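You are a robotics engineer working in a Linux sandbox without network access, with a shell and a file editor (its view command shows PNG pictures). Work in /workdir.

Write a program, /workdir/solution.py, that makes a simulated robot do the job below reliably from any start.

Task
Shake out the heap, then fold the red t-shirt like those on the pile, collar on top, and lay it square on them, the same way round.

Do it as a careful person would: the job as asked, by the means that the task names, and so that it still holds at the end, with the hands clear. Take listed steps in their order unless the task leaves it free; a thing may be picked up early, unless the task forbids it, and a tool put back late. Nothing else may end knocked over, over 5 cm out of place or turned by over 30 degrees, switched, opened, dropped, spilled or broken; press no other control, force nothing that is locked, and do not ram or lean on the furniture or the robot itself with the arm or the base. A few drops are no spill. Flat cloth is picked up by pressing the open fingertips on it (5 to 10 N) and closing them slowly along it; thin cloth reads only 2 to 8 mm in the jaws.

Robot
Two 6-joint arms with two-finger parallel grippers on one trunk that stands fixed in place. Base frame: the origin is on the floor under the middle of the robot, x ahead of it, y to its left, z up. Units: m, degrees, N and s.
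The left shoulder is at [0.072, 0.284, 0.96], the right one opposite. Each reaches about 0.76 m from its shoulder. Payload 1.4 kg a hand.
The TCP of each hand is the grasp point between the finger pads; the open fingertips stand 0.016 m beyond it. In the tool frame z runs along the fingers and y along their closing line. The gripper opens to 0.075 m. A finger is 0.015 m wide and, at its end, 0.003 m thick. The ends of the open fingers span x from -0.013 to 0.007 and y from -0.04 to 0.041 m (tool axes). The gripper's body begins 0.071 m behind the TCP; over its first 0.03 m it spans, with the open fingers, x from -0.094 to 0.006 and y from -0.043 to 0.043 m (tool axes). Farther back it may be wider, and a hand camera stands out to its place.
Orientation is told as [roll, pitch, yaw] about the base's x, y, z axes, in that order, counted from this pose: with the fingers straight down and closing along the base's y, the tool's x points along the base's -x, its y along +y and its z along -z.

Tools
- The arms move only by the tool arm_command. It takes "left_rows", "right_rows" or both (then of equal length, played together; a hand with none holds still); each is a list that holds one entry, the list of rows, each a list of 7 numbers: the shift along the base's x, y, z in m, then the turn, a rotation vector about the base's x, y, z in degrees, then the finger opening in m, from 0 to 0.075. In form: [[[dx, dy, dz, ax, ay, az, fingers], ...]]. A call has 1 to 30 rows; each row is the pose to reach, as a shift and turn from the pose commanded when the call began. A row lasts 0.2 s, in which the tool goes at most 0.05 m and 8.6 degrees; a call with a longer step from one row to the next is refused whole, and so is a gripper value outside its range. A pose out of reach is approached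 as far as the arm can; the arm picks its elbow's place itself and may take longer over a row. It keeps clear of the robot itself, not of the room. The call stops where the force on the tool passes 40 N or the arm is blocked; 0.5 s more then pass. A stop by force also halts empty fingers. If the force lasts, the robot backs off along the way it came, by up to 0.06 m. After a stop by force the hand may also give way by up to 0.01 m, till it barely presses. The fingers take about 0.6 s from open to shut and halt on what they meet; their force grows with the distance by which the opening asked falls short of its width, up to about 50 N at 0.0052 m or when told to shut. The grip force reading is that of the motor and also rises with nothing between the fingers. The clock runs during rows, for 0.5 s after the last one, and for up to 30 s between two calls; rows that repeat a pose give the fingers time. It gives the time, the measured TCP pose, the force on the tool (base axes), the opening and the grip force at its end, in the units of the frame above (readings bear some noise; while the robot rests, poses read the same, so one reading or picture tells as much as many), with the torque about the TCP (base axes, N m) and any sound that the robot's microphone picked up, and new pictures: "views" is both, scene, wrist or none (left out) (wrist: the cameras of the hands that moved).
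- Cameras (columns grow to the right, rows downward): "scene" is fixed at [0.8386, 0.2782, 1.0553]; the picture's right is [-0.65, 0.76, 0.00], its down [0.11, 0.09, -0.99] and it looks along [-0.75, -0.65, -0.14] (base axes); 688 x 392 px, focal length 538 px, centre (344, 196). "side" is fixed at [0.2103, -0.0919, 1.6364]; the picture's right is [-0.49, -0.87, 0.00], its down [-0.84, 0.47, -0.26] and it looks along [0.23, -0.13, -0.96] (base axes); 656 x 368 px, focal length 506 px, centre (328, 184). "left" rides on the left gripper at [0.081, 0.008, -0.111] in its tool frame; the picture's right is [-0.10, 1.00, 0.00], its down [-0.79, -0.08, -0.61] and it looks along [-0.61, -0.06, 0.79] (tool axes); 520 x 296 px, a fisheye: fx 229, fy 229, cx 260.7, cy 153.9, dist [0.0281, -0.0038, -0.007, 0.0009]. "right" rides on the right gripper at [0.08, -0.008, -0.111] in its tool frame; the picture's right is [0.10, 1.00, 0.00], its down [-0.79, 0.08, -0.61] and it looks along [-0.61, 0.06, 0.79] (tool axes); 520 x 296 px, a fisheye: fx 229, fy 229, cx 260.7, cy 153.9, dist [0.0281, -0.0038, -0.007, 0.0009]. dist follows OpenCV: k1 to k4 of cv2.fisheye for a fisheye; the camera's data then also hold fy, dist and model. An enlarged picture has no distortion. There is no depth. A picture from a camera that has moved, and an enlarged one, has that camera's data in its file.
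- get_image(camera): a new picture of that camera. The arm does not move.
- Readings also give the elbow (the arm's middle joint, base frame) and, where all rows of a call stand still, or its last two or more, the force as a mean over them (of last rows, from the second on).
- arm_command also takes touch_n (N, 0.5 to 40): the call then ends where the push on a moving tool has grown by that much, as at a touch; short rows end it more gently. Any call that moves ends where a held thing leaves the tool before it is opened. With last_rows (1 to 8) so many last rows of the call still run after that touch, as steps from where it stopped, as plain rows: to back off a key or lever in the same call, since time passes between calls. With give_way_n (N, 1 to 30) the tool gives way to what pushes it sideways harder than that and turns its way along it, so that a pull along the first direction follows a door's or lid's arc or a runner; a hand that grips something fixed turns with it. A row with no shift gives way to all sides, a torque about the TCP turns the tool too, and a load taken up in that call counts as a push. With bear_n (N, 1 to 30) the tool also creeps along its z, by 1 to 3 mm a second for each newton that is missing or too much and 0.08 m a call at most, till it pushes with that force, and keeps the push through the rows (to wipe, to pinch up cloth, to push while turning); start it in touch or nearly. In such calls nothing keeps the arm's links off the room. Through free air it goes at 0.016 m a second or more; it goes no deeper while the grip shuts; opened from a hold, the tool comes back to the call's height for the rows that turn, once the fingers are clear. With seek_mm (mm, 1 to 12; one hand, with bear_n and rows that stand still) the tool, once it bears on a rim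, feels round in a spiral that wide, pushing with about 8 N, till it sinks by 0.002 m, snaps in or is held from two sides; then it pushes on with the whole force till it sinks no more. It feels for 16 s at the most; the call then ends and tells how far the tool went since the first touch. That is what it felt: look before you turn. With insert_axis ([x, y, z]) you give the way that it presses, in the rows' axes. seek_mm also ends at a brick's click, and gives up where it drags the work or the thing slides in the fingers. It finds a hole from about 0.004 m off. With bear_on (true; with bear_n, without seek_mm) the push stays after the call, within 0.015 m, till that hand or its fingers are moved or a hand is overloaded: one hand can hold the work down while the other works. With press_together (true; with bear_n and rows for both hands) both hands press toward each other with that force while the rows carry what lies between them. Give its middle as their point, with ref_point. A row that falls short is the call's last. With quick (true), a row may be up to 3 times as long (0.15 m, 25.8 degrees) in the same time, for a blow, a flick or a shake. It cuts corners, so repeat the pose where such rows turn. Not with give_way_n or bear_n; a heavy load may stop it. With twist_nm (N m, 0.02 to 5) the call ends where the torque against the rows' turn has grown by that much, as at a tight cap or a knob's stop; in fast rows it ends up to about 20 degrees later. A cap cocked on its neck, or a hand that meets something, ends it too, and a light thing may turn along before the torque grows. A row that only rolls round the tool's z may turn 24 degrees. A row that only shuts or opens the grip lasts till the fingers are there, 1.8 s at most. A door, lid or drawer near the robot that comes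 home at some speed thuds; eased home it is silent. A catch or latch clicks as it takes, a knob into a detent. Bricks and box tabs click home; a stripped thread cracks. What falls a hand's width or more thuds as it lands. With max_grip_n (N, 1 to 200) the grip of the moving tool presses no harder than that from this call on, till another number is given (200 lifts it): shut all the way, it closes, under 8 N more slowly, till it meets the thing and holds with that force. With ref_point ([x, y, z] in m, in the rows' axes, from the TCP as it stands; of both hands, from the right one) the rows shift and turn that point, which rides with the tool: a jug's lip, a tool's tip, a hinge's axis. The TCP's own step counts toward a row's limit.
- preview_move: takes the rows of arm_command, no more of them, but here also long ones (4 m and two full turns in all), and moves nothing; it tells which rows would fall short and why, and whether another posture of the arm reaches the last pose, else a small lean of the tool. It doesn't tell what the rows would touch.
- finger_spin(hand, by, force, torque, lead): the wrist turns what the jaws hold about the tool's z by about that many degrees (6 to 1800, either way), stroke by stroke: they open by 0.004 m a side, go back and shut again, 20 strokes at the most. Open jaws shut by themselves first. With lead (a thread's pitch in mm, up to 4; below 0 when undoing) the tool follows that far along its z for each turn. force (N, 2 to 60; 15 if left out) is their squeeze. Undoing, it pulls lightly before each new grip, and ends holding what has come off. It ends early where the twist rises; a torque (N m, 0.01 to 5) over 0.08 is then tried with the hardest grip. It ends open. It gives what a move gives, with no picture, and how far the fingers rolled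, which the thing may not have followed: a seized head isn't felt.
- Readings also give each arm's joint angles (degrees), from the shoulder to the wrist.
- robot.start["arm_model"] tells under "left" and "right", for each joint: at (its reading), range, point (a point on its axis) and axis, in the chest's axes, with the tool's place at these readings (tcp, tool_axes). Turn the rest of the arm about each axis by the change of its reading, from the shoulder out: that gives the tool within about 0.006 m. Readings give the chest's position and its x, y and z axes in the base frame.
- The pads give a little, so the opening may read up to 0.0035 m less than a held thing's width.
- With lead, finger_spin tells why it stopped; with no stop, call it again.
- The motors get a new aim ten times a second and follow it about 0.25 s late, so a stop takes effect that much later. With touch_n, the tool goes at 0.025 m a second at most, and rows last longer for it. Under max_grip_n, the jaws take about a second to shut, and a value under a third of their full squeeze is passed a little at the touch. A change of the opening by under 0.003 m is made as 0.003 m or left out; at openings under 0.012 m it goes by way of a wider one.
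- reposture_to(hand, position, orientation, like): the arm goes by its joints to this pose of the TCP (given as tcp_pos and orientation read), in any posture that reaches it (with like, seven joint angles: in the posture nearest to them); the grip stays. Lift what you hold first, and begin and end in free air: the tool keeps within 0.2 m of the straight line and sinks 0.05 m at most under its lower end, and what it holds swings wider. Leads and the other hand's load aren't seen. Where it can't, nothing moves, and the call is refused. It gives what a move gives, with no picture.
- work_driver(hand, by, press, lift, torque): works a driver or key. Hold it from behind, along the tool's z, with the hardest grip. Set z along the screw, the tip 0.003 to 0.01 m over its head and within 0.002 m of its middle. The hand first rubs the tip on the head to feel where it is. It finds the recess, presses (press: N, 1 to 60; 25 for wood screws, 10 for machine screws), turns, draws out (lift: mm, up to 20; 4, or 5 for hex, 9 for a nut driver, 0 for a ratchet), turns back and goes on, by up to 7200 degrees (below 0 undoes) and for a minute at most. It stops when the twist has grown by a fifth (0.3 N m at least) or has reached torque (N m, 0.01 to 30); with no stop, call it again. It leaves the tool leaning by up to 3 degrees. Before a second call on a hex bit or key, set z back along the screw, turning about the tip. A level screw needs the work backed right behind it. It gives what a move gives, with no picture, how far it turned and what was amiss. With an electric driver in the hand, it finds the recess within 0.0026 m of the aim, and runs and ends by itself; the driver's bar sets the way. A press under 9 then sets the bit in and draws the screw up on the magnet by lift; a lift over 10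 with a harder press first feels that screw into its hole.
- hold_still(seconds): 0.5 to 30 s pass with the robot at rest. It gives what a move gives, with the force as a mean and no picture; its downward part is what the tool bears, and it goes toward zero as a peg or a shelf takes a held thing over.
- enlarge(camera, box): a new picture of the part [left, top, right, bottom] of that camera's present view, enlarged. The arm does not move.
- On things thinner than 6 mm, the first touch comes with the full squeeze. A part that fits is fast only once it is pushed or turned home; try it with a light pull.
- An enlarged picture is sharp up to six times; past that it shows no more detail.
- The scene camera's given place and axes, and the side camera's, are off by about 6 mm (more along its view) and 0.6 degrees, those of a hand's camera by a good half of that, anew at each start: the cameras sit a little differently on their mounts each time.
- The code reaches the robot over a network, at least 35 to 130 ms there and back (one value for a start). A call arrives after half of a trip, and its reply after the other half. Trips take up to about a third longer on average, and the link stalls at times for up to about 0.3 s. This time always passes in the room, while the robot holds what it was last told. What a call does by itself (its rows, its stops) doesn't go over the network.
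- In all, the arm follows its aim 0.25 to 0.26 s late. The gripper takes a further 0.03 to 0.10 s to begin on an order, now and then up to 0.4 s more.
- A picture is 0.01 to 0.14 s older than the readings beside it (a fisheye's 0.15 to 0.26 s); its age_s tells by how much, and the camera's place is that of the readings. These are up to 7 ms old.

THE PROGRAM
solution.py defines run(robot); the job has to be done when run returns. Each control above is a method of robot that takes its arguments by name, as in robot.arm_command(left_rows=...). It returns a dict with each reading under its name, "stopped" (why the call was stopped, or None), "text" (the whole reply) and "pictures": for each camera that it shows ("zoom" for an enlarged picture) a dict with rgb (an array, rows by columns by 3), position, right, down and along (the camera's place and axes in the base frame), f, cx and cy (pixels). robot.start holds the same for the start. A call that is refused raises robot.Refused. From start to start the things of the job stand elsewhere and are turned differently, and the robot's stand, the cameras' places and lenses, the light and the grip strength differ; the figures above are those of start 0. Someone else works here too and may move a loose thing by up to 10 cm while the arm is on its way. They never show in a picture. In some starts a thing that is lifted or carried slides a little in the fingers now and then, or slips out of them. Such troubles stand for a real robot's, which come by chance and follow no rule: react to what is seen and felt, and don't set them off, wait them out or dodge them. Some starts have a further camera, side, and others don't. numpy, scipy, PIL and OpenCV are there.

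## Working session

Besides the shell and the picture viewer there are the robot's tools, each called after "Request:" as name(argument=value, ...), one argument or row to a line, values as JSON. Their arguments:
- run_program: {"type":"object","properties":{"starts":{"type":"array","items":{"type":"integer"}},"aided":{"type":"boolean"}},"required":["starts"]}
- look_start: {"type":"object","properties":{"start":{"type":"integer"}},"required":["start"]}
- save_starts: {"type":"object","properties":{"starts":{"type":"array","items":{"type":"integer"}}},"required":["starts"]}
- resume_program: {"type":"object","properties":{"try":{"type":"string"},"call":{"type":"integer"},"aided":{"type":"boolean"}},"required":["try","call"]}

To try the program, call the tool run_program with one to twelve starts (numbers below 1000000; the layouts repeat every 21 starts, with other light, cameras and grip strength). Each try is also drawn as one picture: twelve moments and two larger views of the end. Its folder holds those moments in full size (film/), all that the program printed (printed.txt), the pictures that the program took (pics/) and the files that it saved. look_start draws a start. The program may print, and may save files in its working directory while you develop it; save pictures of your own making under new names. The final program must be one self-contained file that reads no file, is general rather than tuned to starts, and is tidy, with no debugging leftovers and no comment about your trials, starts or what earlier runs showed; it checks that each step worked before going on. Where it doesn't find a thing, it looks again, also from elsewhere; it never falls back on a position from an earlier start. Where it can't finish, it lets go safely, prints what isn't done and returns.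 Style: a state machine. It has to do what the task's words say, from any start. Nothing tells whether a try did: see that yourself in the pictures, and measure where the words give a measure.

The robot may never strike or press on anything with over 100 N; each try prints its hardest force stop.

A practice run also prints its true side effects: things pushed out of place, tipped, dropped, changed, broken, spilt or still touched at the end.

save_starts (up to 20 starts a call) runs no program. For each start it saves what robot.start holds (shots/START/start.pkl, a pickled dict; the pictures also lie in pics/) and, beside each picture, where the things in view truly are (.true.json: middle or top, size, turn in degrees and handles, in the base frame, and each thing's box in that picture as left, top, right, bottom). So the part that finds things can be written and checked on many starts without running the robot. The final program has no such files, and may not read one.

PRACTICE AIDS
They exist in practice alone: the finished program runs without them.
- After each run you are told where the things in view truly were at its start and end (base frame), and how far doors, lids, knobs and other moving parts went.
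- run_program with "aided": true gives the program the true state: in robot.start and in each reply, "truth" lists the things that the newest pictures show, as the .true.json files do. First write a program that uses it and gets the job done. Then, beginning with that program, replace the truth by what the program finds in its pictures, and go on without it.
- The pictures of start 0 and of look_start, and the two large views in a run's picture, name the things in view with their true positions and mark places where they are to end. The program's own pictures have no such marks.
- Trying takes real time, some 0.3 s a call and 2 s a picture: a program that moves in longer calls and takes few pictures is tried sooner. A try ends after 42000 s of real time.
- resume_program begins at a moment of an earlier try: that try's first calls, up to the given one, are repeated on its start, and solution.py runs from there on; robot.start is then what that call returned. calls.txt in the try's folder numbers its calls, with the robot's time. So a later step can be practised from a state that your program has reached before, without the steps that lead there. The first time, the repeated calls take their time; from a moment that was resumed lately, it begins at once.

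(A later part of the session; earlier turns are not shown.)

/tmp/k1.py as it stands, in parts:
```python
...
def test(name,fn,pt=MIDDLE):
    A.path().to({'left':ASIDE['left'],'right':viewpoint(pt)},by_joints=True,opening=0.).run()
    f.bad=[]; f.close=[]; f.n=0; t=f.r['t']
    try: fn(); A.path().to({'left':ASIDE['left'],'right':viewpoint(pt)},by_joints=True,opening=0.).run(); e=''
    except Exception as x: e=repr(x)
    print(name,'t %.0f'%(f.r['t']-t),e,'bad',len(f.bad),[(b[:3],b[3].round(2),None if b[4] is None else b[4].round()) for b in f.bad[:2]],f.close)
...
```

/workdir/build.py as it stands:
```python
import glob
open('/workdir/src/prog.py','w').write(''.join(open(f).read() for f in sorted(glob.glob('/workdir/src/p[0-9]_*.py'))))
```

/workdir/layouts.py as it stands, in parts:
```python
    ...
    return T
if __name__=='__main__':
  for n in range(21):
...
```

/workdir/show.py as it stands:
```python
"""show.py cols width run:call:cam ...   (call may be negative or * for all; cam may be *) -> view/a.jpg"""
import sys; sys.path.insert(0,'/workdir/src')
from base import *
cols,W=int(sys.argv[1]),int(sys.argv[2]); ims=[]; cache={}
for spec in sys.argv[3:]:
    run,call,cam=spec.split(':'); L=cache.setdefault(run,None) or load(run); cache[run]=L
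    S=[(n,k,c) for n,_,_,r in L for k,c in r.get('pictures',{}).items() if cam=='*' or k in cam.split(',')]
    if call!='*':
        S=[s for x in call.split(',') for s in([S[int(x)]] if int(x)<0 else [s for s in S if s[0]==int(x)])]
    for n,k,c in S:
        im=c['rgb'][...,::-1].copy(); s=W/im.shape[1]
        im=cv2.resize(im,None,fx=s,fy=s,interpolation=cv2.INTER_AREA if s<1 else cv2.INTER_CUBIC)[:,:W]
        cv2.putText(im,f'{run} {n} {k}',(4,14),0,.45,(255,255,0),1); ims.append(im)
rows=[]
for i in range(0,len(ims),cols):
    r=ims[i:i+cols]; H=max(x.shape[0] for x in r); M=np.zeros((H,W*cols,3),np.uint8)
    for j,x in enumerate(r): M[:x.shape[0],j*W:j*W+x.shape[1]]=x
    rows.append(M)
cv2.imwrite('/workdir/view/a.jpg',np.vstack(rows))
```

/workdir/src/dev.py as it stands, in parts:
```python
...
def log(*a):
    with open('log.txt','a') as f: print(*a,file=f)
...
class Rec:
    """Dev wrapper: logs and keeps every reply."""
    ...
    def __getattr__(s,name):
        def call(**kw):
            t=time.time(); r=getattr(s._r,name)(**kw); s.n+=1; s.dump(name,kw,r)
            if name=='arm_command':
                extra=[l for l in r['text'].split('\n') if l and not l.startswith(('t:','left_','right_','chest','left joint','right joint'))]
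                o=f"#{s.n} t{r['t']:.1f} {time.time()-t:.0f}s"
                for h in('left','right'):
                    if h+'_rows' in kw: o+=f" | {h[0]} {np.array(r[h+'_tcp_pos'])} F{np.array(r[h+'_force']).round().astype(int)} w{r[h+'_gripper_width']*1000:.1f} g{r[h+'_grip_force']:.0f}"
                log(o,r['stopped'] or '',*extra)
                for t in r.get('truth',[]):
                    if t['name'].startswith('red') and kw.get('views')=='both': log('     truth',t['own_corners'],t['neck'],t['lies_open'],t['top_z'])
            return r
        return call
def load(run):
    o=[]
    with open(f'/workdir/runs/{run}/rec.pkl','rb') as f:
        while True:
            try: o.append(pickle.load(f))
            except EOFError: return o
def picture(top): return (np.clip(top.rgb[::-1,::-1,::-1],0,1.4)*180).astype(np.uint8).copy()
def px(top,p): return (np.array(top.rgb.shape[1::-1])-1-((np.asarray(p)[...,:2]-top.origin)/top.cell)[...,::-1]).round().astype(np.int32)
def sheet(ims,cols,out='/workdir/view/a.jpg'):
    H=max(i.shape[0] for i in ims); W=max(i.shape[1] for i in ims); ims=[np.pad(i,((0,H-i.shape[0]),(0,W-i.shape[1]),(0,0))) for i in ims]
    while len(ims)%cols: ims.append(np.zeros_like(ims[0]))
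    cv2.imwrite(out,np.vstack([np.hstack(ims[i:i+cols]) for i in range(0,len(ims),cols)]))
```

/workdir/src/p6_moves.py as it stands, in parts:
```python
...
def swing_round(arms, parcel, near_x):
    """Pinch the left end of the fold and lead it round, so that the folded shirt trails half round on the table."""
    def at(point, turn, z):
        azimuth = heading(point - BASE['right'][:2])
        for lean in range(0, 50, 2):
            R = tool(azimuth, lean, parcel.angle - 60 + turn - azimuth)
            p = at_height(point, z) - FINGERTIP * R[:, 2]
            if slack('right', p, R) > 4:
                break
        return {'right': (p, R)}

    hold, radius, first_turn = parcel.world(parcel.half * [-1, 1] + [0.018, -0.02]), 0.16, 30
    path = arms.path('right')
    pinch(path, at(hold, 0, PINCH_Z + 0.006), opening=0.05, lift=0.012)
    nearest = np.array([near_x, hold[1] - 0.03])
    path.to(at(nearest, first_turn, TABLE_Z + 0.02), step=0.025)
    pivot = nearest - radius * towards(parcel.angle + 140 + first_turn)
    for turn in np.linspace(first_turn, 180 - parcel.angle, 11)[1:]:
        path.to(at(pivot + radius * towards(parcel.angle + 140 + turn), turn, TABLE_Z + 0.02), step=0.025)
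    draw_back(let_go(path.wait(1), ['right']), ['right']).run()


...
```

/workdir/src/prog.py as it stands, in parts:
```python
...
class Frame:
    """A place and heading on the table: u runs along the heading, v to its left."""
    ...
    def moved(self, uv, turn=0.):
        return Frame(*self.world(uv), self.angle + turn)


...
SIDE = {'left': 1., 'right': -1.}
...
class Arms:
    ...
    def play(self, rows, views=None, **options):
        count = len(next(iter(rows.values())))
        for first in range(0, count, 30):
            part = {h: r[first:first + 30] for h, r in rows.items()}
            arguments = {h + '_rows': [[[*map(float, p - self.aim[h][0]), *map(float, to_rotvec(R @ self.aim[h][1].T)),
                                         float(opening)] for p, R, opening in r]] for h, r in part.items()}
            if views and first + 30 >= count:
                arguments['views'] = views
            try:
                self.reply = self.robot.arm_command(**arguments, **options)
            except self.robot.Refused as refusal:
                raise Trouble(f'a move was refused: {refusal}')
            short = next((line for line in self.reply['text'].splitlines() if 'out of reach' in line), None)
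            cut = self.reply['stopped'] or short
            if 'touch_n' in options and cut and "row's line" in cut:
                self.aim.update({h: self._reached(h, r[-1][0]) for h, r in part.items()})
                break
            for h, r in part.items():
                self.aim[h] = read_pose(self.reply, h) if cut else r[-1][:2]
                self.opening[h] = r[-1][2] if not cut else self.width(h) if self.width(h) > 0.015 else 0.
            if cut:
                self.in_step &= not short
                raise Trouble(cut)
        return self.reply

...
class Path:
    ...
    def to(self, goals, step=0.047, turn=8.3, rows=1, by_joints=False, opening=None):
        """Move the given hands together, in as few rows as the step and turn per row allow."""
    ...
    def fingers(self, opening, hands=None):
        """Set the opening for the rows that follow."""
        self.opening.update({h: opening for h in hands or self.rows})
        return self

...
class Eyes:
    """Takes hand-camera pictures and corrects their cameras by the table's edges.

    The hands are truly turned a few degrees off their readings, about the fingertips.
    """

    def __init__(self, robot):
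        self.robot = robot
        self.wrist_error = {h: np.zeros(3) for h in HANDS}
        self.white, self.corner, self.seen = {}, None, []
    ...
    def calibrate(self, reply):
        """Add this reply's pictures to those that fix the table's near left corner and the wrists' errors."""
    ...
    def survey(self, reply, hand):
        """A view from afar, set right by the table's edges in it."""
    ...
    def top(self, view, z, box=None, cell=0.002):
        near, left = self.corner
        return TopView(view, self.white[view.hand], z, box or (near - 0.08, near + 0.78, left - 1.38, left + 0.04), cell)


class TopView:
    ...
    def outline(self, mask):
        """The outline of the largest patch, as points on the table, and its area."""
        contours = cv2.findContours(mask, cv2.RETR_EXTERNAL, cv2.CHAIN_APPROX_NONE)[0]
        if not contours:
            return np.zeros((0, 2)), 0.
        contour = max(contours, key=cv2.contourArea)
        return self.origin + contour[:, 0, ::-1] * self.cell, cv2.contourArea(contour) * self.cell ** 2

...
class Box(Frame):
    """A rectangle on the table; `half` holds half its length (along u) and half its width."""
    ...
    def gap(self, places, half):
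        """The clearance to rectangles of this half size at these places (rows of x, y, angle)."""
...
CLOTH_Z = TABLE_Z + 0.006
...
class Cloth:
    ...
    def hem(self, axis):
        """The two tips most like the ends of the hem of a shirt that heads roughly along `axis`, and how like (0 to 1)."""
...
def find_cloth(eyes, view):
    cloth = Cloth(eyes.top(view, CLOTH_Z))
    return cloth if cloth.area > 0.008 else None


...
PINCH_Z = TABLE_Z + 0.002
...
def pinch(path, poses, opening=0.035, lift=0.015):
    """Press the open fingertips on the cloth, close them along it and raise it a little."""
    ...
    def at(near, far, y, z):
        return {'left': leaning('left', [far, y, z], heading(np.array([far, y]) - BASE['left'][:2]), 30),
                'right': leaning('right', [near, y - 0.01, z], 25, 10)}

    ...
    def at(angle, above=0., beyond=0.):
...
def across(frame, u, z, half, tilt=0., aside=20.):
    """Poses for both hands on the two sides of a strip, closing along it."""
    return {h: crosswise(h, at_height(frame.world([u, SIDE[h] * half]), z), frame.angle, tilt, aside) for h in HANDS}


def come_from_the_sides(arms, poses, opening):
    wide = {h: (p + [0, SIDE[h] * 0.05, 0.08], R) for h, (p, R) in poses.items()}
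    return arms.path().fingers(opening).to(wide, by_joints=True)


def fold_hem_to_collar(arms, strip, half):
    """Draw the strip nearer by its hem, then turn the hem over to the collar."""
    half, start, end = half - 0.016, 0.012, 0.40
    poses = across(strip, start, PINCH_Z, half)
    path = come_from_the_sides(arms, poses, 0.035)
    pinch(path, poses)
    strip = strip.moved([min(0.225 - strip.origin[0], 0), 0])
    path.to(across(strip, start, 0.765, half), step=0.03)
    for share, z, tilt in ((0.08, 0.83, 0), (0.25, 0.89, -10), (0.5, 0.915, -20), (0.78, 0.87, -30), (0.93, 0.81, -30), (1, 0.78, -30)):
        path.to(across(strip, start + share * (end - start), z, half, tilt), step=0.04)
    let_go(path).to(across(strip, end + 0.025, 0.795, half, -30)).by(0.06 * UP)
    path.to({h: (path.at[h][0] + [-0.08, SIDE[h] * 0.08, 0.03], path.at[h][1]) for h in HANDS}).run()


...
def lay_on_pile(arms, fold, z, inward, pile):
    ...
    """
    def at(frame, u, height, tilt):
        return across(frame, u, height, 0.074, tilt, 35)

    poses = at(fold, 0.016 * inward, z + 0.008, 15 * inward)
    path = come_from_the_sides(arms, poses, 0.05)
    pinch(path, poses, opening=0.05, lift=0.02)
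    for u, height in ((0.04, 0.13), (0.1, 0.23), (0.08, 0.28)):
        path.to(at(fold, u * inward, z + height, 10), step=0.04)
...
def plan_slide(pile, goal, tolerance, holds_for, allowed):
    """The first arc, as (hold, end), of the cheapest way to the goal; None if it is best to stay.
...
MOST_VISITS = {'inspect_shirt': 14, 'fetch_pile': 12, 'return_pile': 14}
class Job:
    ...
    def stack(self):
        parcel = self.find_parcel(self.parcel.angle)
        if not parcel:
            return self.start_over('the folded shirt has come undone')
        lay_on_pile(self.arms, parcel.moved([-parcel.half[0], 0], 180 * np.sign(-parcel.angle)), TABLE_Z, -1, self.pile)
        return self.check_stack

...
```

```bash
cd /workdir && python3 - <<'E'
f='src/p6_moves.py'; s=open(f).read()
s=s.replace('''def come_from_the_sides(arms, poses, opening):
    wide = {h: (p + [0, SIDE[h] * 0.05, 0.08], R) for h, (p, R) in poses.items()}
    return arms.path().fingers(opening).to(wide, by_joints=True)


''','')
s=s.replace('''    poses = across(strip, start, PINCH_Z, half)
    path = come_from_the_sides(arms, poses, 0.035)
    pinch(path, poses)
''','''    path = arms.path().fingers(0.035).to(across(strip, start, PINCH_Z + 0.08, half + 0.04), by_joints=True)
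    pinch(path, across(strip, start, PINCH_Z, half))
''')
s=s.replace('''    def at(frame, u, height, tilt):
        return across(frame, u, height, 0.074, tilt, 35)

    poses = at(fold, 0.016 * inward, z + 0.008, 15 * inward)
    path = come_from_the_sides(arms, poses, 0.05)
    pinch(path, poses, opening=0.05, lift=0.02)
''','''    def at(frame, u, height, tilt, half=0.074):
        return across(frame, u, height, half, tilt, 35)

    path = arms.path().fingers(0.05).to(at(fold, 0.016 * inward, z + 0.09, 15 * inward, 0.11), by_joints=True)
    pinch(path, at(fold, 0.016 * inward, z + 0.008, 15 * inward), opening=0.05, lift=0.02)
''')
open(f,'w').write(s)
f='src/p8_job.py'; s=open(f).read()
s=s.replace("parcel.moved([-parcel.half[0], 0], 180 * np.sign(-parcel.angle))","parcel.moved([-parcel.half[0], 0], -180 * np.sign(parcel.angle))")
open(f,'w').write(s)
E
python3 build.py; python3 /tmp/k1.py | grep -v "bad 0 \[\] \[\]" | cut -c1-200
cat > src/harness.py <<'E'
"""Dev harness: logs states, keeps replies, can begin at a given state."""
from dev import *
import prog
from prog import *
prog.print=log
class Stop(Exception): pass
def show(x):
    if isinstance(x,Box): return f'Box({x.place} {2*x.half})'
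    if isinstance(x,Frame): return f'Frame({x.place})'
    if isinstance(x,(Arms,Eyes,View,Cloth,Path,dict)) or callable(x): return '.'
    if isinstance(x,float): return '%.3f'%x
    if isinstance(x,(tuple,list)): return '('+', '.join(map(show,x))+')'
    return str(x)
def spy(name):
    f=getattr(prog,name)
    def g(*a,**k):
        if name.startswith(('find','neckline','plan')):
            r=f(*a,**k); log('   ',name,*map(show,a),'->',show(r) if not isinstance(r,Cloth) else 'area %.3f len %.3f hem %.2f %.2f'%(r.area,np.ptp(r.outline[:,0]),r.hem(0)[1],r.hem(180)[1])); return r
        log('  >',name,*map(show,a)); return f(*a,**k)
    setattr(prog,name,g)
for n in 'find_tray find_pile find_stack find_parcel find_cloth neckline plan_slide slide_tray tow push swing_round lay_on_pile fold_side fold_hem_to_collar fling lay_sideways'.split(): spy(n)
STATES='find_table park_tray inspect_shirt fold_left fold_right fold_in_half turn_round check_turn fetch_pile stack check_stack return_pile return_tray finish'.split()
def go(robot,begin=None,stop=(),cls=Job):
    rec=Rec(robot); job=rec.job=cls(rec)
    def wrap_state(name,f):
        def g():
            log('==',name,'call',rec.n,'t %.0f'%job.arms.reply['t'])
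            if name in stop: raise Stop
            return f()
        g.__name__=name; return g
    for n in STATES: setattr(job,n,wrap_state(n,getattr(job,n)))
    if begin:
        def find_table(): return begin(job)
        job.find_table=find_table
    try: job.run()
    except Stop: pass
    except Exception:
        import traceback; log(traceback.format_exc()); print('CRASH')
    return job
def old_calibration(job,*specs):
    for run,n in specs: job.eyes.calibrate(load(run)[n][3])
E
cat > solution.py <<'E'
import sys; sys.path.insert(0,'/workdir/src')
from harness import *
def begin(job):
    old_calibration(job,('008_start13',0),('011_start13',1))
    job.shirt_at=np.array([.54,-.05])
    return job.turn_round
def run(robot):
    go(robot,begin,stop=('fetch_pile','inspect_shirt'))
E
sed -n 1,5p runs/022_start13/log.txt | cut -c1-250
```

```text
hem_x 0.26
 fling t 22  bad 0 [] ['call 1 arm 0.178@29 body 0.008@29r', 'call 2 arm 0.178@0 body 0.008@0r', 'call 5 arm 0.174@0 body -0.002@8l']
 ends t 30  bad 0 [] ['call 1 arm 0.178@25 body 0.008@29r', 'call 2 arm 0.178@0 body 0.008@0r']
 sideways t 21  bad 0 [] ['call 1 arm 0.178@24 body 0.008@29r', 'call 2 arm 0.178@1 body 0.008@0l']
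hem_x 0.325
hem_x 0.375
 sideways t 21  bad 0 [] ['call 3 arm 0.015@23 body 0.118@26r', 'call 4 arm 0.016@2 body 0.119@0r']
hem_x 0.41
 sideways t 21  bad 0 [] ['call 3 arm -0.009@24 body 0.153@26r', 'call 4 arm -0.009@2 body 0.154@0r', 'call 5 arm 0.005@0 body 0.180@0r']
 fold left t 24  bad 0 [] ['call 4 arm 0.014@12 body 0.175@0r']
 fold right t 23  bad 0 [] ['call 4 arm 0.014@11 body 0.175@0l']
#1 t175.8 5s | l [0.371 0.355 1.21 ] F[-2 -2 -4] w0.0 g37 
#2 t183.1 14s | r [ 0.52  -0.708  0.797] F[0 1 3] w0.0 g39 
#3 t188.1 16s | r [ 0.391 -0.405  0.866] F[-2  0 -1] w0.0 g40 
stroke [ 0.571 -0.627] 21 [-0.075 -0.055] 150 0.22 None pred [ 0.467 -0.463] -76 true ([0.478, -0.463, 0.771], -66.0) ([0.463, -0.487, 0.75], -60.0)
#4 t195.7 35s | r [ 0.372 -0.248  0.795] F[ 2 -2  1] w0.0 g40 
```

```bash
cd /workdir && python3 - <<'E'
f='src/dev.py'; s=open(f).read()
s=s.replace("""                    if t['name'].startswith('red') and kw.get('views')=='both': log('     truth',t['own_corners'],t['neck'],t['lies_open'],t['top_z'])
""","""                    if not kw.get('views'): break
                    if t['name'].startswith('red'): log('     truth red',t.get('own_corners'),t.get('neck'),t.get('lies_open'),t.get('top_z'))
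                    else: log('     truth',t['name'],{k:v for k,v in t.items() if k in('middle','turn','size','top','center','turn_deg')})
""")
open(f,'w').write(s)
E
python3 - <<'E'
import sys; sys.path.insert(0,'/workdir/src')
from dev import *
L=load('024_start13')
T={}
for n,_,_,r in L:
    for t in r.get('truth',[]): T[t['name']]=t
for k,t in T.items(): print({a:b for a,b in t.items() if a!='boxes'})
E
```

```text
{'name': 'red t-shirt', 'centre': [0.543, -0.663, 0.775], 'corners': [[0.672, -0.653, 0.754], [0.495, -0.553, 0.802], [0.427, -0.699, 0.75], [0.65, -0.734, 0.751]], 'top_z': 0.825, 'own_corners': [[0.606, -0.705, 0.763], [0.618, -0.632, 0.788], [0.556, -0.68, 0.776], [0.599, -0.666, 0.772]], 'lies_open': 0.23, 'neck': [0.649, -0.71, 0.757]}
{'name': 'folded yellow t-shirt', 'centre': [0.572, -0.543, 0.771], 'size': [0.189, 0.229, 0.021], 'yaw': -70.0, 'tilt': 0, 'foot_top_z': [0.761, 0.782]}
{'name': 'folded blue t-shirt', 'centre': [0.573, -0.549, 0.75], 'size': [0.189, 0.229, 0.021], 'yaw': -72.0, 'tilt': 0, 'foot_top_z': [0.738, 0.762]}
{'name': 'cardboard flat', 'centre': [0.791, 0.283, 0.767], 'size': [0.26, 0.2, 0.055], 'yaw': -76.0, 'tilt': 0, 'foot_top_z': [0.74, 0.795]}
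```

```bash
cd /workdir && python3 - <<'E'
f='src/dev.py'; s=open(f).read()
s=s.replace("""                    else: log('     truth',t['name'],{k:v for k,v in t.items() if k in('middle','turn','size','top','center','turn_deg')})
""","""                    else: log('     truth',t['name'][:13],t.get('centre'),t.get('yaw'),t.get('tilt'))
""").replace("t.get('own_corners'),t.get('neck')","t.get('centre'),t.get('own_corners'),t.get('neck')")
open(f,'w').write(s)
E
```

```text
(no output)
```

Request:
resume_program(
  try="016_start13",
  call=48,
  aided=true,
)

```text
start 13: the program ran to its end; ended at 199 s after 7 calls; force stops 0; side effects: none; picture: runs/025_start13/film.png
truly, at the start (base frame, m): red t-shirt middle [0.356, -0.263, 0.774], its own corners (two of the hem, then the upper outer ends) [[0.29, -0.264, 0.742], [0.337, -0.267, 0.742], [0.385, -0.357, 0.741], [0.307, -0.19, 0.741]], the middle of its top edge [0.429, -0.263, 0.747], 19% lying open; cardboard flat middle [0.487, 0.104, 0.767], turned -97.0 degrees
truly, at the end (base frame, m): red t-shirt middle [0.492, -0.115, 0.754], its own corners (two of the hem, then the upper outer ends) [[0.389, -0.144, 0.744], [0.403, -0.11, 0.744], [0.497, -0.12, 0.755], [0.475, -0.068, 0.757]], the middle of its top edge [0.38, -0.126, 0.742], 26% lying open
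```

```bash
cd /workdir && cut -c1-260 runs/025_start13/log.txt; ls runs/025_start13/film
```

```text
== turn_round call 0 t 174
#1 t175.8 4s | r [ 0.377 -0.073  1.346] F[-2 -1 -3] w0.0 g40 
     truth red [0.53, -0.058, 0.753] [[0.642, -0.051, 0.745], [0.618, -0.072, 0.745], [0.525, -0.051, 0.754], [0.54, -0.106, 0.757]] [0.642, -0.058, 0.742] 0.26 0.788
    find_cloth . . -> area 0.036 len 0.220 hem 0.00 0.00
    find_parcel . . 0.740 -> Box([ 0.538 -0.062 85.398] [0.174 0.204])
  > swing_round . Box([ 0.538 -0.062 -4.602] [0.204 0.174]) 0.290
#2 t182.8 13s | r [0.462 0.012 0.785] F[2 1 2] w50.4 g0 
#3 t184.2 21s | r [0.463 0.013 0.766] F[-2  0  3] w50.4 g0 
#4 t186.6 46s | r [0.458 0.011 0.769] F[ 4  2 -3] w7.2 g11 
#5 t193.3 123s | r [ 0.568 -0.164  0.783] F[-5 -2  0] w30.4 g0 
#6 t194.8 13s | r [ 0.571 -0.163  0.857] F[4 0 0] w30.4 g0 
== check_turn call 6 t 195
#7 t198.6 7s | r [ 0.343 -0.027  1.345] F[ 0  0 -2] w0.0 g40 
     truth red [0.492, -0.115, 0.754] [[0.389, -0.144, 0.744], [0.403, -0.11, 0.744], [0.497, -0.12, 0.755], [0.475, -0.068, 0.757]] [0.38, -0.126, 0.742] 0.26 0.79
    find_cloth . . -> area 0.037 len 0.224 hem 0.00 0.00
    find_parcel . . 0.740 -> Box([ 0.486 -0.12  88.607] [0.173 0.207])
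== fetch_pile call 7 t 199
00_170s.png
01_170s.png
02_173s.png
03_173s.png
04_173s.png
05_183s.png
06_183s.png
07_193s.png
08_193s.png
09_193s.png
10_199s.png
11_199s.png
```

View /workdir/runs/025_start13/film.png

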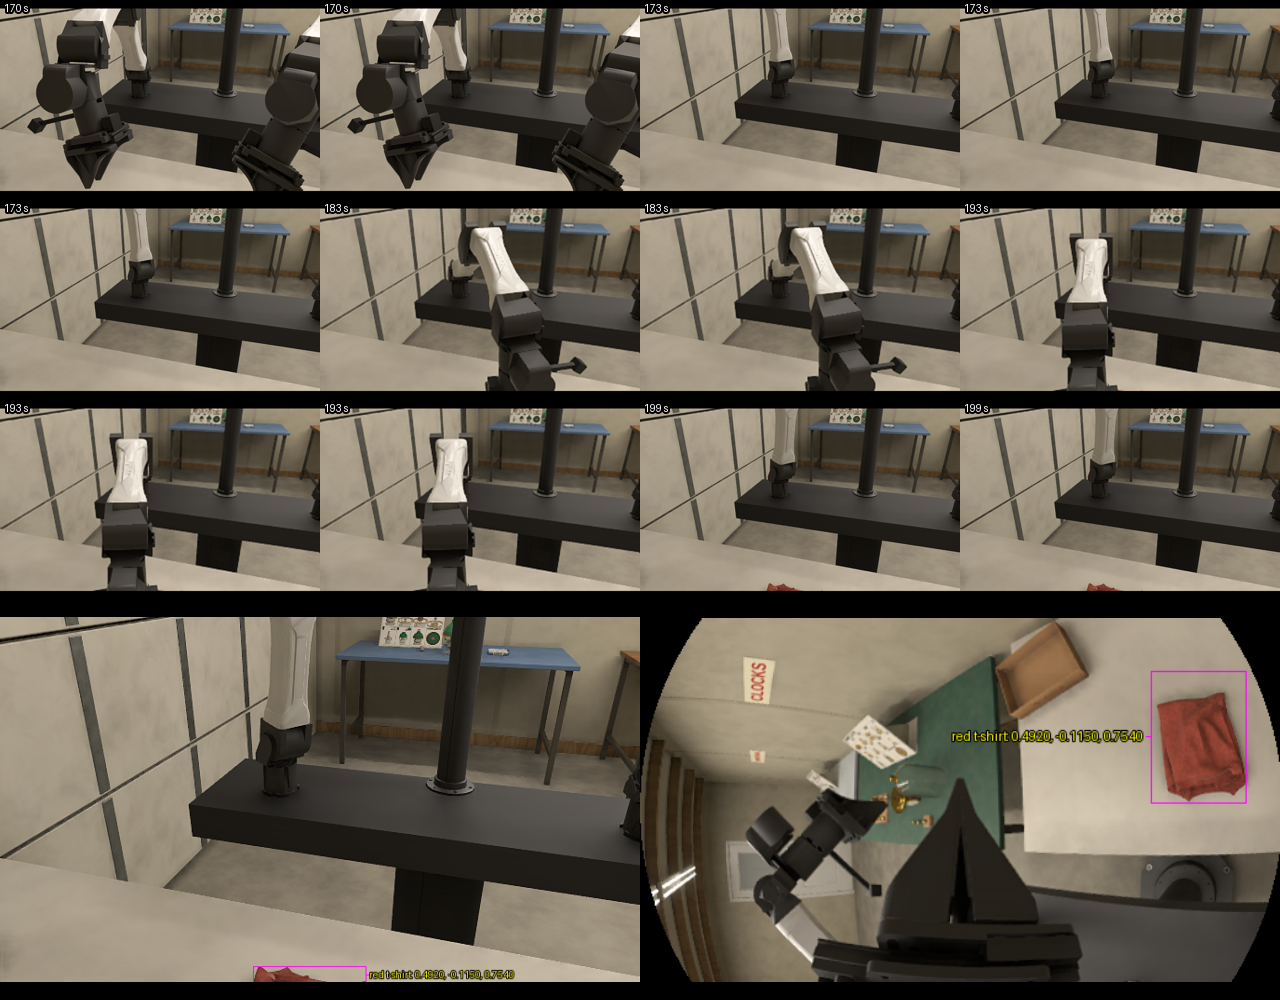

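```bash
cd /workdir && sed -i 's/    nearest = np.array(\[near_x, hold\[1\] - 0.03\])/    nearest = np.array([near_x, 0.085])/' src/p6_moves.py && python3 build.py && python3 /tmp/k1.py | grep swing && cat > solution.py <<'E'
import sys; sys.path.insert(0,'/workdir/src')
from harness import *
def begin(job):
    old_calibration(job,('008_start13',0),('011_start13',1))
    job.shirt_at=np.array([.54,-.05])
    return job.turn_round
prog.MOST_VISITS.update(fetch_pile=7,return_pile=8,stack=2)
def run(robot):
    go(robot,begin,stop=('return_tray','inspect_shirt','finish'))
E
cat > /tmp/k2.py <<'E'
import sys; sys.path.insert(0,'/tmp')
from k1 import *
import time
half=np.array([.102,.087]); pile=Box(.571,-.627,21,half); home=pile.place; parcel=Box(.486,-.02,180,half)
def allowed(pl): return (parcel.gap(pl,half)>.02)&(pl[:,0]>.3)
for goal,tol,hf,mv in((np.array([.42,-.24,0]),(.02,.015,6),tow_holds,tow),(home,(.014,.014,7),push_holds,push)):
  for i in range(6):
    t=time.time(); plan=plan_slide(pile,goal,np.array(tol),hf,allowed if hf is tow_holds else lambda p:p[:,0]>.3)
    if not plan: break
    print(plan,'%.1fs'%(time.time()-t)); test(mv.__name__,lambda:mv(A,plan[0],pile.place,plan[1]),pile.origin); pile=Box(*plan[1],half)
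E
python3 /tmp/k2.py
```

```text
 swing t 22  bad 0 [] []
 swing t 22  bad 0 [] []
 swing t 22  bad 0 [] []
 swing t 22  bad 0 [] []
(array([-0.035,  0.033]), array([ 0.502, -0.462, -1.084])) 0.4s
tow t 14  bad 0 [] []
(array([-0.013,  0.038]), array([ 0.42 , -0.24 , -0.037])) 0.4s
tow t 13  bad 0 [] []
(array([ -0.024,   0.087, -90.   , 180.   ]), array([ 0.447, -0.383, 24.39 ])) 0.1s
push t 14  bad 0 [] []
(array([ -0.005,   0.087, -90.   ,   0.   ]), array([ 0.571, -0.627, 20.942])) 0.1s
push t 17  bad 0 [] []
```

Request:
resume_program(
  try="016_start13",
  call=48,
  aided=true,
)

```text
start 13: the program ran to its end; ended at 296 s after 35 calls; force stops 0; side effects: none; picture: runs/026_start13/film.png
truly, at the start (base frame, m): red t-shirt middle [0.356, -0.263, 0.774], its own corners (two of the hem, then the upper outer ends) [[0.29, -0.264, 0.742], [0.337, -0.267, 0.742], [0.385, -0.357, 0.741], [0.307, -0.19, 0.741]], the middle of its top edge [0.429, -0.263, 0.747], 19% lying open; cardboard flat middle [0.487, 0.104, 0.767], turned -97.0 degrees
truly, at the end (base frame, m): red t-shirt middle [0.569, -0.641, 0.797], its own corners (two of the hem, then the upper outer ends) [[0.671, -0.684, 0.784], [0.617, -0.555, 0.789], [0.607, -0.644, 0.795], [0.637, -0.596, 0.793]], the middle of its top edge [0.688, -0.615, 0.781], 29% lying open
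```

```bash
cd /workdir && cut -c1-230 runs/026_start13/log.txt | grep -v "truth cardboard"
```

```text
== turn_round call 0 t 174
#1 t175.9 6s | r [ 0.377 -0.075  1.348] F[-2 -2 -4] w0.0 g40 
     truth red [0.53, -0.058, 0.753] [[0.642, -0.051, 0.745], [0.618, -0.072, 0.745], [0.525, -0.051, 0.754], [0.54, -0.106, 0.757]] [0.642, -0.058, 0.742] 0.26 0.788
    find_cloth . . -> area 0.036 len 0.220 hem 0.00 0.00
    find_parcel . . 0.740 -> Box([ 0.538 -0.061 85.524] [0.173 0.204])
  > swing_round . Box([ 0.538 -0.061 -4.476] [0.204 0.173]) 0.290
#2 t183.0 18s | r [0.462 0.012 0.784] F[2 1 3] w50.4 g0 
#3 t184.5 30s | r [0.462 0.013 0.766] F[ 0 -1  2] w50.4 g0 
#4 t187.5 68s | r [0.458 0.012 0.771] F[ 7  4 -2] w7.2 g11 
#5 t194.2 163s | r [ 0.564 -0.064  0.775] F[8 4 0] w6.4 g7 
#6 t196.0 31s | r [ 0.556 -0.067  0.839] F[ 2  0 -1] w30.4 g0 
== check_turn call 6 t 196
#7 t199.6 8s | r [ 0.342 -0.027  1.345] F[ 0 -1 -2] w0.0 g39 
     truth red [0.494, -0.012, 0.753] [[0.389, -0.037, 0.744], [0.406, -0.003, 0.744], [0.499, -0.018, 0.755], [0.48, 0.035, 0.757]] [0.382, -0.018, 0.742] 0.26 0.789
    find_cloth . . -> area 0.037 len 0.224 hem 0.00 0.00
    find_parcel . . 0.740 -> Box([ 0.487 -0.015 86.383] [0.173 0.206])
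== fetch_pile call 7 t 200
#8 t203.3 7s | r [ 0.376 -0.538  1.342] F[3 0 4] w0.0 g39 
     truth red [0.494, -0.012, 0.753] [[0.389, -0.037, 0.744], [0.406, -0.003, 0.744], [0.499, -0.018, 0.755], [0.48, 0.035, 0.757]] [0.382, -0.018, 0.742] 0.26 0.789
    find_pile . . -> Box([ 0.572 -0.631 21.415] [0.2  0.17])
    neckline . . Frame([ 0.665 -0.595 21.415]) 0.782 -> 11.531396
    neckline . . Frame([  0.479  -0.668 201.415]) 0.782 -> 2.8210223
    plan_slide Box([ 0.572 -0.631 21.415] [0.2  0.17]) [ 0.42  -0.237  0.   ] [0.02  0.015 6.   ] . . -> ([-0.034  0.034], [ 0.502 -0.46  -1.084])
  > tow . [-0.034  0.034] [ 0.572 -0.631 21.415] [ 0.502 -0.46  -1.084]
#11 t211.0 28s | r [ 0.496 -0.512  0.793] F[ 5 -4  5] w0.0 g39 
#12 t213.6 12s | r [ 0.462 -0.426  0.874] F[-2  0 -2] w0.0 g40 
== fetch_pile call 12 t 214
#13 t218.7 16s | r [ 0.449 -0.363  1.345] F[ 0  0 -1] w0.0 g39 
     truth red [0.494, -0.012, 0.753] [[0.389, -0.037, 0.744], [0.406, -0.003, 0.744], [0.499, -0.018, 0.755], [0.48, 0.035, 0.757]] [0.382, -0.018, 0.742] 0.26 0.789
    find_pile . . -> Box([ 0.507 -0.467  1.345] [0.206 0.176])
    plan_slide Box([ 0.507 -0.467  1.345] [0.2  0.17]) [ 0.42  -0.237  0.   ] [0.02  0.015 6.   ] . . -> ([-0.015  0.037], [ 0.42  -0.238 -0.037])
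  > tow . [-0.015  0.037] [ 0.507 -0.467  1.345] [ 0.42  -0.238 -0.037]
#14 t225.9 30s | r [ 0.454 -0.293  0.793] F[ 4 -4  5] w0.0 g39 
#15 t228.3 12s | r [ 0.402 -0.205  0.873] F[ 0 -1 -2] w0.0 g39 
== fetch_pile call 15 t 228
#16 t233.3 15s | r [ 0.411 -0.121  1.346] F[ 0 -1 -1] w0.0 g39 
     truth red [0.494, -0.012, 0.753] [[0.389, -0.037, 0.744], [0.406, -0.003, 0.744], [0.499, -0.018, 0.755], [0.48, 0.035, 0.757]] [0.382, -0.018, 0.742] 0.26 0.789
    find_pile . . -> Box([ 0.43  -0.245  3.694] [0.208 0.176])
    plan_slide Box([ 0.43  -0.245  3.694] [0.2  0.17]) [ 0.42  -0.237  0.   ] [0.02  0.015 6.   ] . . -> None
== stack call 16 t 233
#17 t235.4 8s | r [ 0.35  -0.034  1.345] F[2 1 2] w0.0 g39 
     truth red [0.494, -0.012, 0.753] [[0.389, -0.037, 0.744], [0.406, -0.003, 0.744], [0.499, -0.018, 0.755], [0.48, 0.035, 0.757]] [0.382, -0.018, 0.742] 0.26 0.789
    find_cloth . . -> area 0.036 len 0.226 hem 0.00 0.00
    find_parcel . . 0.740 -> Box([ 0.487 -0.015 -3.487] [0.206 0.173])
  > lay_on_pile . Frame([ 0.59  -0.021 -3.487]) 0.740 -1 Box([ 0.43  -0.245  3.694] [0.2  0.17])
#18 t240.8 30s | l [0.582 0.064 0.761] F[0 1 4] w50.0 g0 | r [ 0.572 -0.107  0.76 ] F[-6 -2  1] w49.6 g0 
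#19 t248.6 166s | l [0.573 0.066 0.767] F[-1  1 -3] w4.4 g10 | r [ 0.568 -0.109  0.774] F[ 7  2 -2] w2.4 g51 
#20 t255.4 134s | l [ 0.347 -0.167  0.84 ] F[ 2 -4  0] w4.4 g11 | r [ 0.357 -0.329  0.836] F[ 0 -1  0] w2.4 g51 
#21 t258.8 59s | l [ 0.308 -0.053  0.945] F[ 2 -4  0] w35.6 g0 | r [ 0.317 -0.333  0.902] F[ 1  0 -1] w35.2 g0 
== check_stack call 21 t 259
#22 t262.5 12s | l [0.374 0.358 1.206] F[ 0 -1 -1] w0.0 g40 | r [ 0.414 -0.134  1.347] F[1 0 0] w0.0 g40 
     truth red [0.429, -0.249, 0.797] [[0.516, -0.318, 0.784], [0.495, -0.175, 0.791], [0.464, -0.263, 0.796], [0.505, -0.222, 0.793]] [0.549, -0.253, 0.782] 0.29 0.829
    find_parcel . . 0.782 -> Box([ 0.44  -0.252  5.671] [0.213 0.201])
== return_pile call 22 t 262
#23 t263.9 4s | r [ 0.414 -0.134  1.347] F[0 0 1] w0.0 g39 
     truth red [0.429, -0.249, 0.797] [[0.516, -0.318, 0.784], [0.495, -0.175, 0.791], [0.464, -0.263, 0.796], [0.505, -0.222, 0.793]] [0.549, -0.253, 0.782] 0.29 0.829
    find_stack . . -> Box([ 0.438 -0.245 94.733] [0.189 0.218])
    plan_slide Box([ 0.438 -0.245  4.733] [0.2  0.17]) [ 0.572 -0.631 21.415] [0.014 0.014 7.   ] . . -> ([ -0.031   0.085 -90.    180.   ], [ 0.491 -0.381 24.459])
  > push . [ -0.031   0.085 -90.    180.   ] [ 0.438 -0.245  4.733] [ 0.491 -0.381 24.459]
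#24 t268.8 13s | r [ 0.398 -0.114  0.769] F[-2 -3  2] w74.8 g0 
#25 t269.8 6s | r [ 0.399 -0.145  0.762] F[3 6 0] w74.8 g0 
#26 t271.6 77s | r [ 0.404 -0.226  0.762] F[3 4 0] w74.8 g0 
#27 t273.4 49s | r [ 0.422 -0.307  0.762] F[ 0  2 -2] w74.8 g0 
#28 t275.1 8s | r [ 0.404 -0.271  0.88 ] F[ 0  0 -2] w74.8 g0 
== return_pile call 28 t 275
#29 t278.6 8s | r [ 0.451 -0.287  1.349] F[-2  0 -3] w0.0 g34 
     truth red [0.464, -0.401, 0.797] [[0.568, -0.439, 0.784], [0.504, -0.31, 0.79], [0.502, -0.404, 0.795], [0.528, -0.353, 0.793]] [0.58, -0.369, 0.782] 0.29 0.827
    find_stack . . -> Box([ 0.472 -0.398 22.254] [0.219 0.189])
    plan_slide Box([ 0.472 -0.398 22.254] [0.2  0.17]) [ 0.572 -0.631 21.415] [0.014 0.014 7.   ] . . -> ([ -0.001   0.085 -90.      0.   ], [ 0.572 -0.631 21.357])
  > push . [ -0.001   0.085 -90.      0.   ] [ 0.472 -0.398 22.254] [ 0.572 -0.631 21.357]
#30 t285.5 11s | r [ 0.421 -0.269  0.766] F[-1 -1  3] w74.8 g0 
#31 t286.5 12s | r [ 0.434 -0.299  0.767] F[-1  2  1] w74.8 g0 
#32 t288.4 37s | r [ 0.485 -0.414  0.772] F[-1  3  4] w74.8 g0 
#33 t290.2 41s | r [ 0.54  -0.533  0.778] F[-6  4  4] w74.4 g0 
#34 t291.8 23s | r [ 0.516 -0.499  0.873] F[ 4 -1 -2] w74.8 g0 
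== return_pile call 34 t 292
#35 t296.4 11s | r [ 0.41  -0.484  1.346] F[ 1  0 -1] w0.0 g36 
     truth red [0.569, -0.641, 0.797] [[0.671, -0.684, 0.784], [0.617, -0.555, 0.789], [0.607, -0.644, 0.795], [0.637, -0.596, 0.793]] [0.688, -0.615, 0.781] 0.29 0.826
    find_stack . . -> Box([ 0.578 -0.633 19.396] [0.214 0.193])
    plan_slide Box([ 0.578 -0.633 19.396] [0.2  0.17]) [ 0.572 -0.631 21.415] [0.014 0.014 7.   ] . . -> None
== return_tray call 35 t 296
```

```bash
cd /workdir && cp -r src /tmp/src_026 && cat > tops.py <<'E'
"""tops.py RUN[:calls] ... [-w half] : top views of the surveys around the red cloth -> view/a.jpg"""
import sys,os; sys.path.insert(0,'/workdir/src')
from dev import *
from prog import *
def eyes_for(run):
    E=Eyes(None); L=load(run)
    if L[0][3]['t']>1: E.calibrate(load('008_start13')[0][3]); E.calibrate(load('011_start13')[1][3]); return E,L,0
    E.calibrate(L[0][3]); k=0
    for n,_,kw,r in L[1:]:
        if not r.get('pictures'): continue
        ok=E.corner is not None; E.calibrate(r); k=n
        if ok: break
    return E,L,k
def surveys(run,calls=None):
    E,L,k=eyes_for(run); S=[(n,r) for n,name,_,r in L if n>k and name=='arm_command' and 'right' in r.get('pictures',{})]
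    if calls: S=[s for c in calls for s in([S[c]] if c<0 else [s for s in S if s[0]==c])]
    for n,r in S: yield n,E,E.survey(r,'right')
if __name__=='__main__':
    a=sys.argv[1:]; o=dict(w=.3,c=6,z=CLOTH_Z,p=.0025)
    while a[0].startswith('-'): o[a[0][1]]=float(a[1]); a=a[2:]
    ims=[]
    for spec in a:
        run,*c=spec.split(':')
        for n,E,v in surveys(run,c and [int(x) for x in c[0].split(',')]):
            cl=find_cloth(E,v); x,y=(cl.points.min(0)+cl.points.max(0))/2 if cl else (.5,0); w=o['w']
            im=picture(E.top(v,o['z'],(x-w,x+w,y-w,y+w),o['p'])); cv2.putText(im,f"{run.replace('_start',':')} #{n} {x:.2f},{y:.2f}",(2,11),0,.38,(255,0,0),1); ims.append(im)
    if os.path.exists('view/a.jpg'): os.remove('view/a.jpg')
    sheet(ims,int(o['c']))
E
python3 tops.py -w .16 -p .001 -c 4 -z .79 026_start13:7,22,29,35
```

```text
(no output)
```

View /workdir/view/a.jpg

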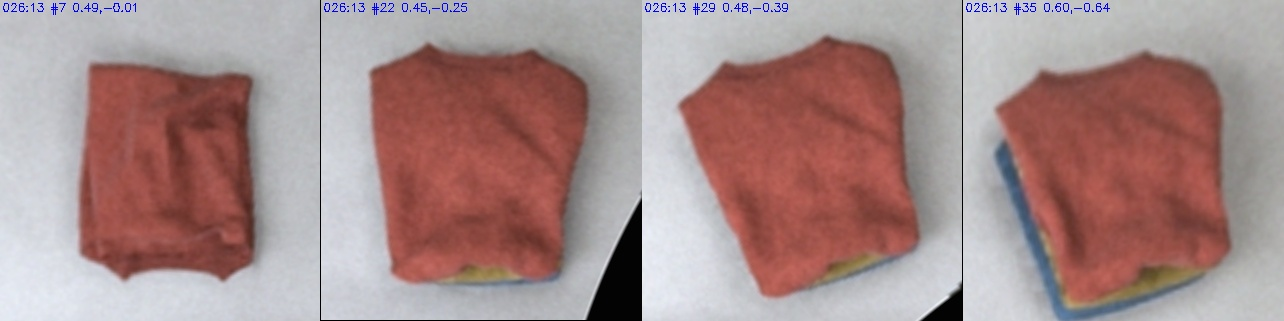

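View /workdir/runs/026_start13/film.png

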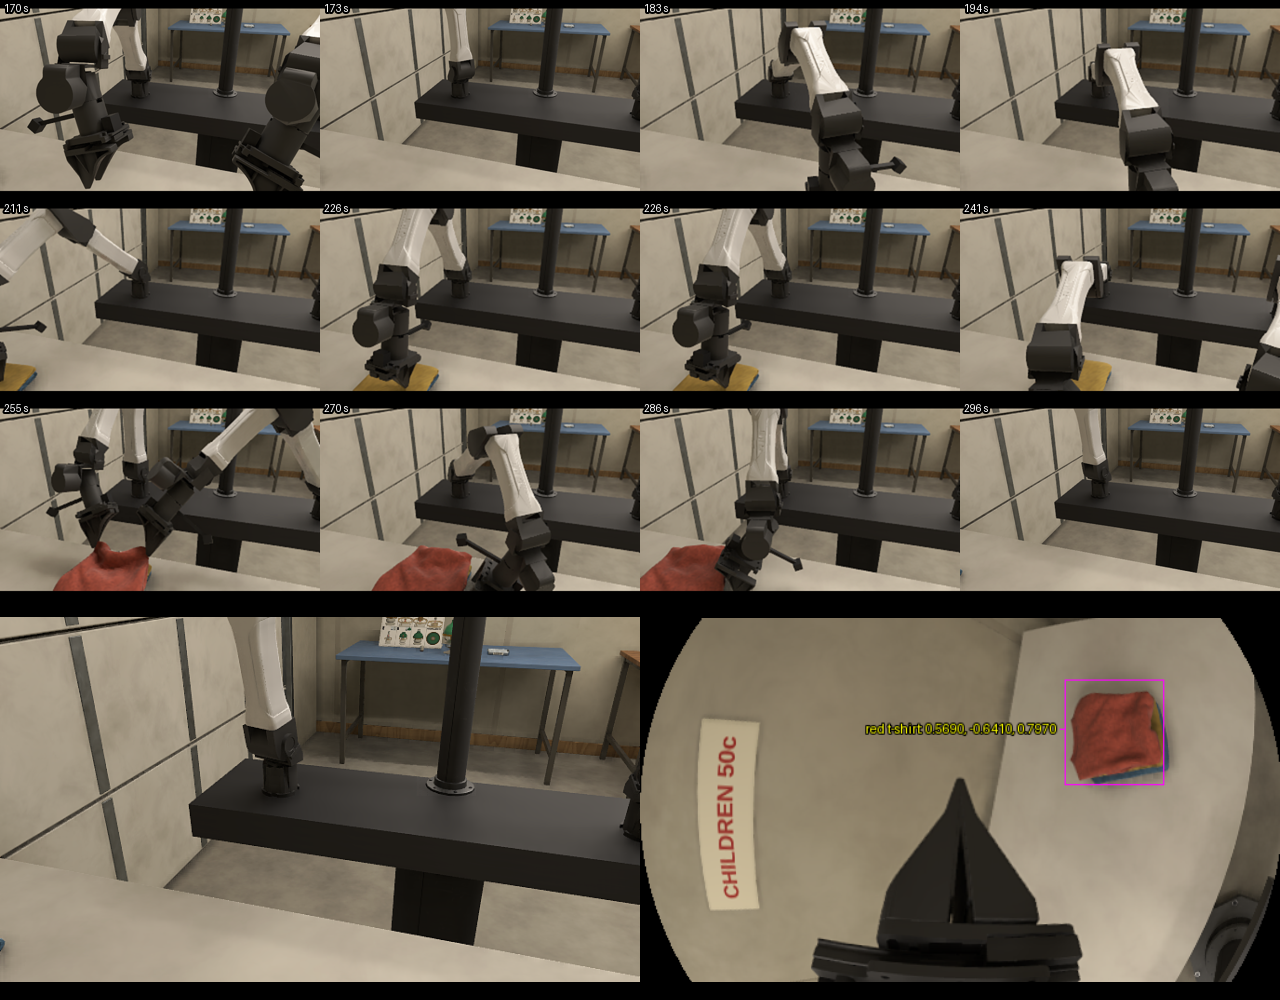

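```bash
cd /workdir && python3 - <<'E'
import sys; sys.path.insert(0,'/workdir/src')
from dev import *
L=load('026_start13')
for n,_,_,r in L:
    for t in r.get('truth',[]):
        if n in(1,7,22,35):
            if t['name'].startswith('red'):
                c=np.array(t['corners']); print(n,c.tolist(),np.linalg.norm((c-np.roll(c,1,0))[:,:2],axis=1),t['top_z'])
            else: print(n,t['name'],t['centre'],t['yaw'])
E
grep -n "yellow\|blue" runs/026_start13/log.txt | head; python3 show.py 2 640 026_start13:9,10:zoom
```

```text
1 [[0.643, 0.02, 0.744], [0.447, 0.037, 0.754], [0.429, -0.136, 0.764], [0.621, -0.154, 0.75]] [0.175 0.197 0.174 0.193] 0.788
7 [[0.592, 0.064, 0.764], [0.399, 0.079, 0.75], [0.386, -0.098, 0.743], [0.582, -0.103, 0.753]] [0.167 0.194 0.177 0.196] 0.789
22 [[0.521, -0.359, 0.779], [0.533, -0.143, 0.784], [0.334, -0.165, 0.808], [0.334, -0.322, 0.813]] [0.191 0.216 0.2   0.157] 0.829
35 [[0.686, -0.724, 0.776], [0.644, -0.513, 0.785], [0.455, -0.582, 0.808], [0.496, -0.737, 0.812]] [0.19  0.215 0.201 0.16 ] 0.826
```

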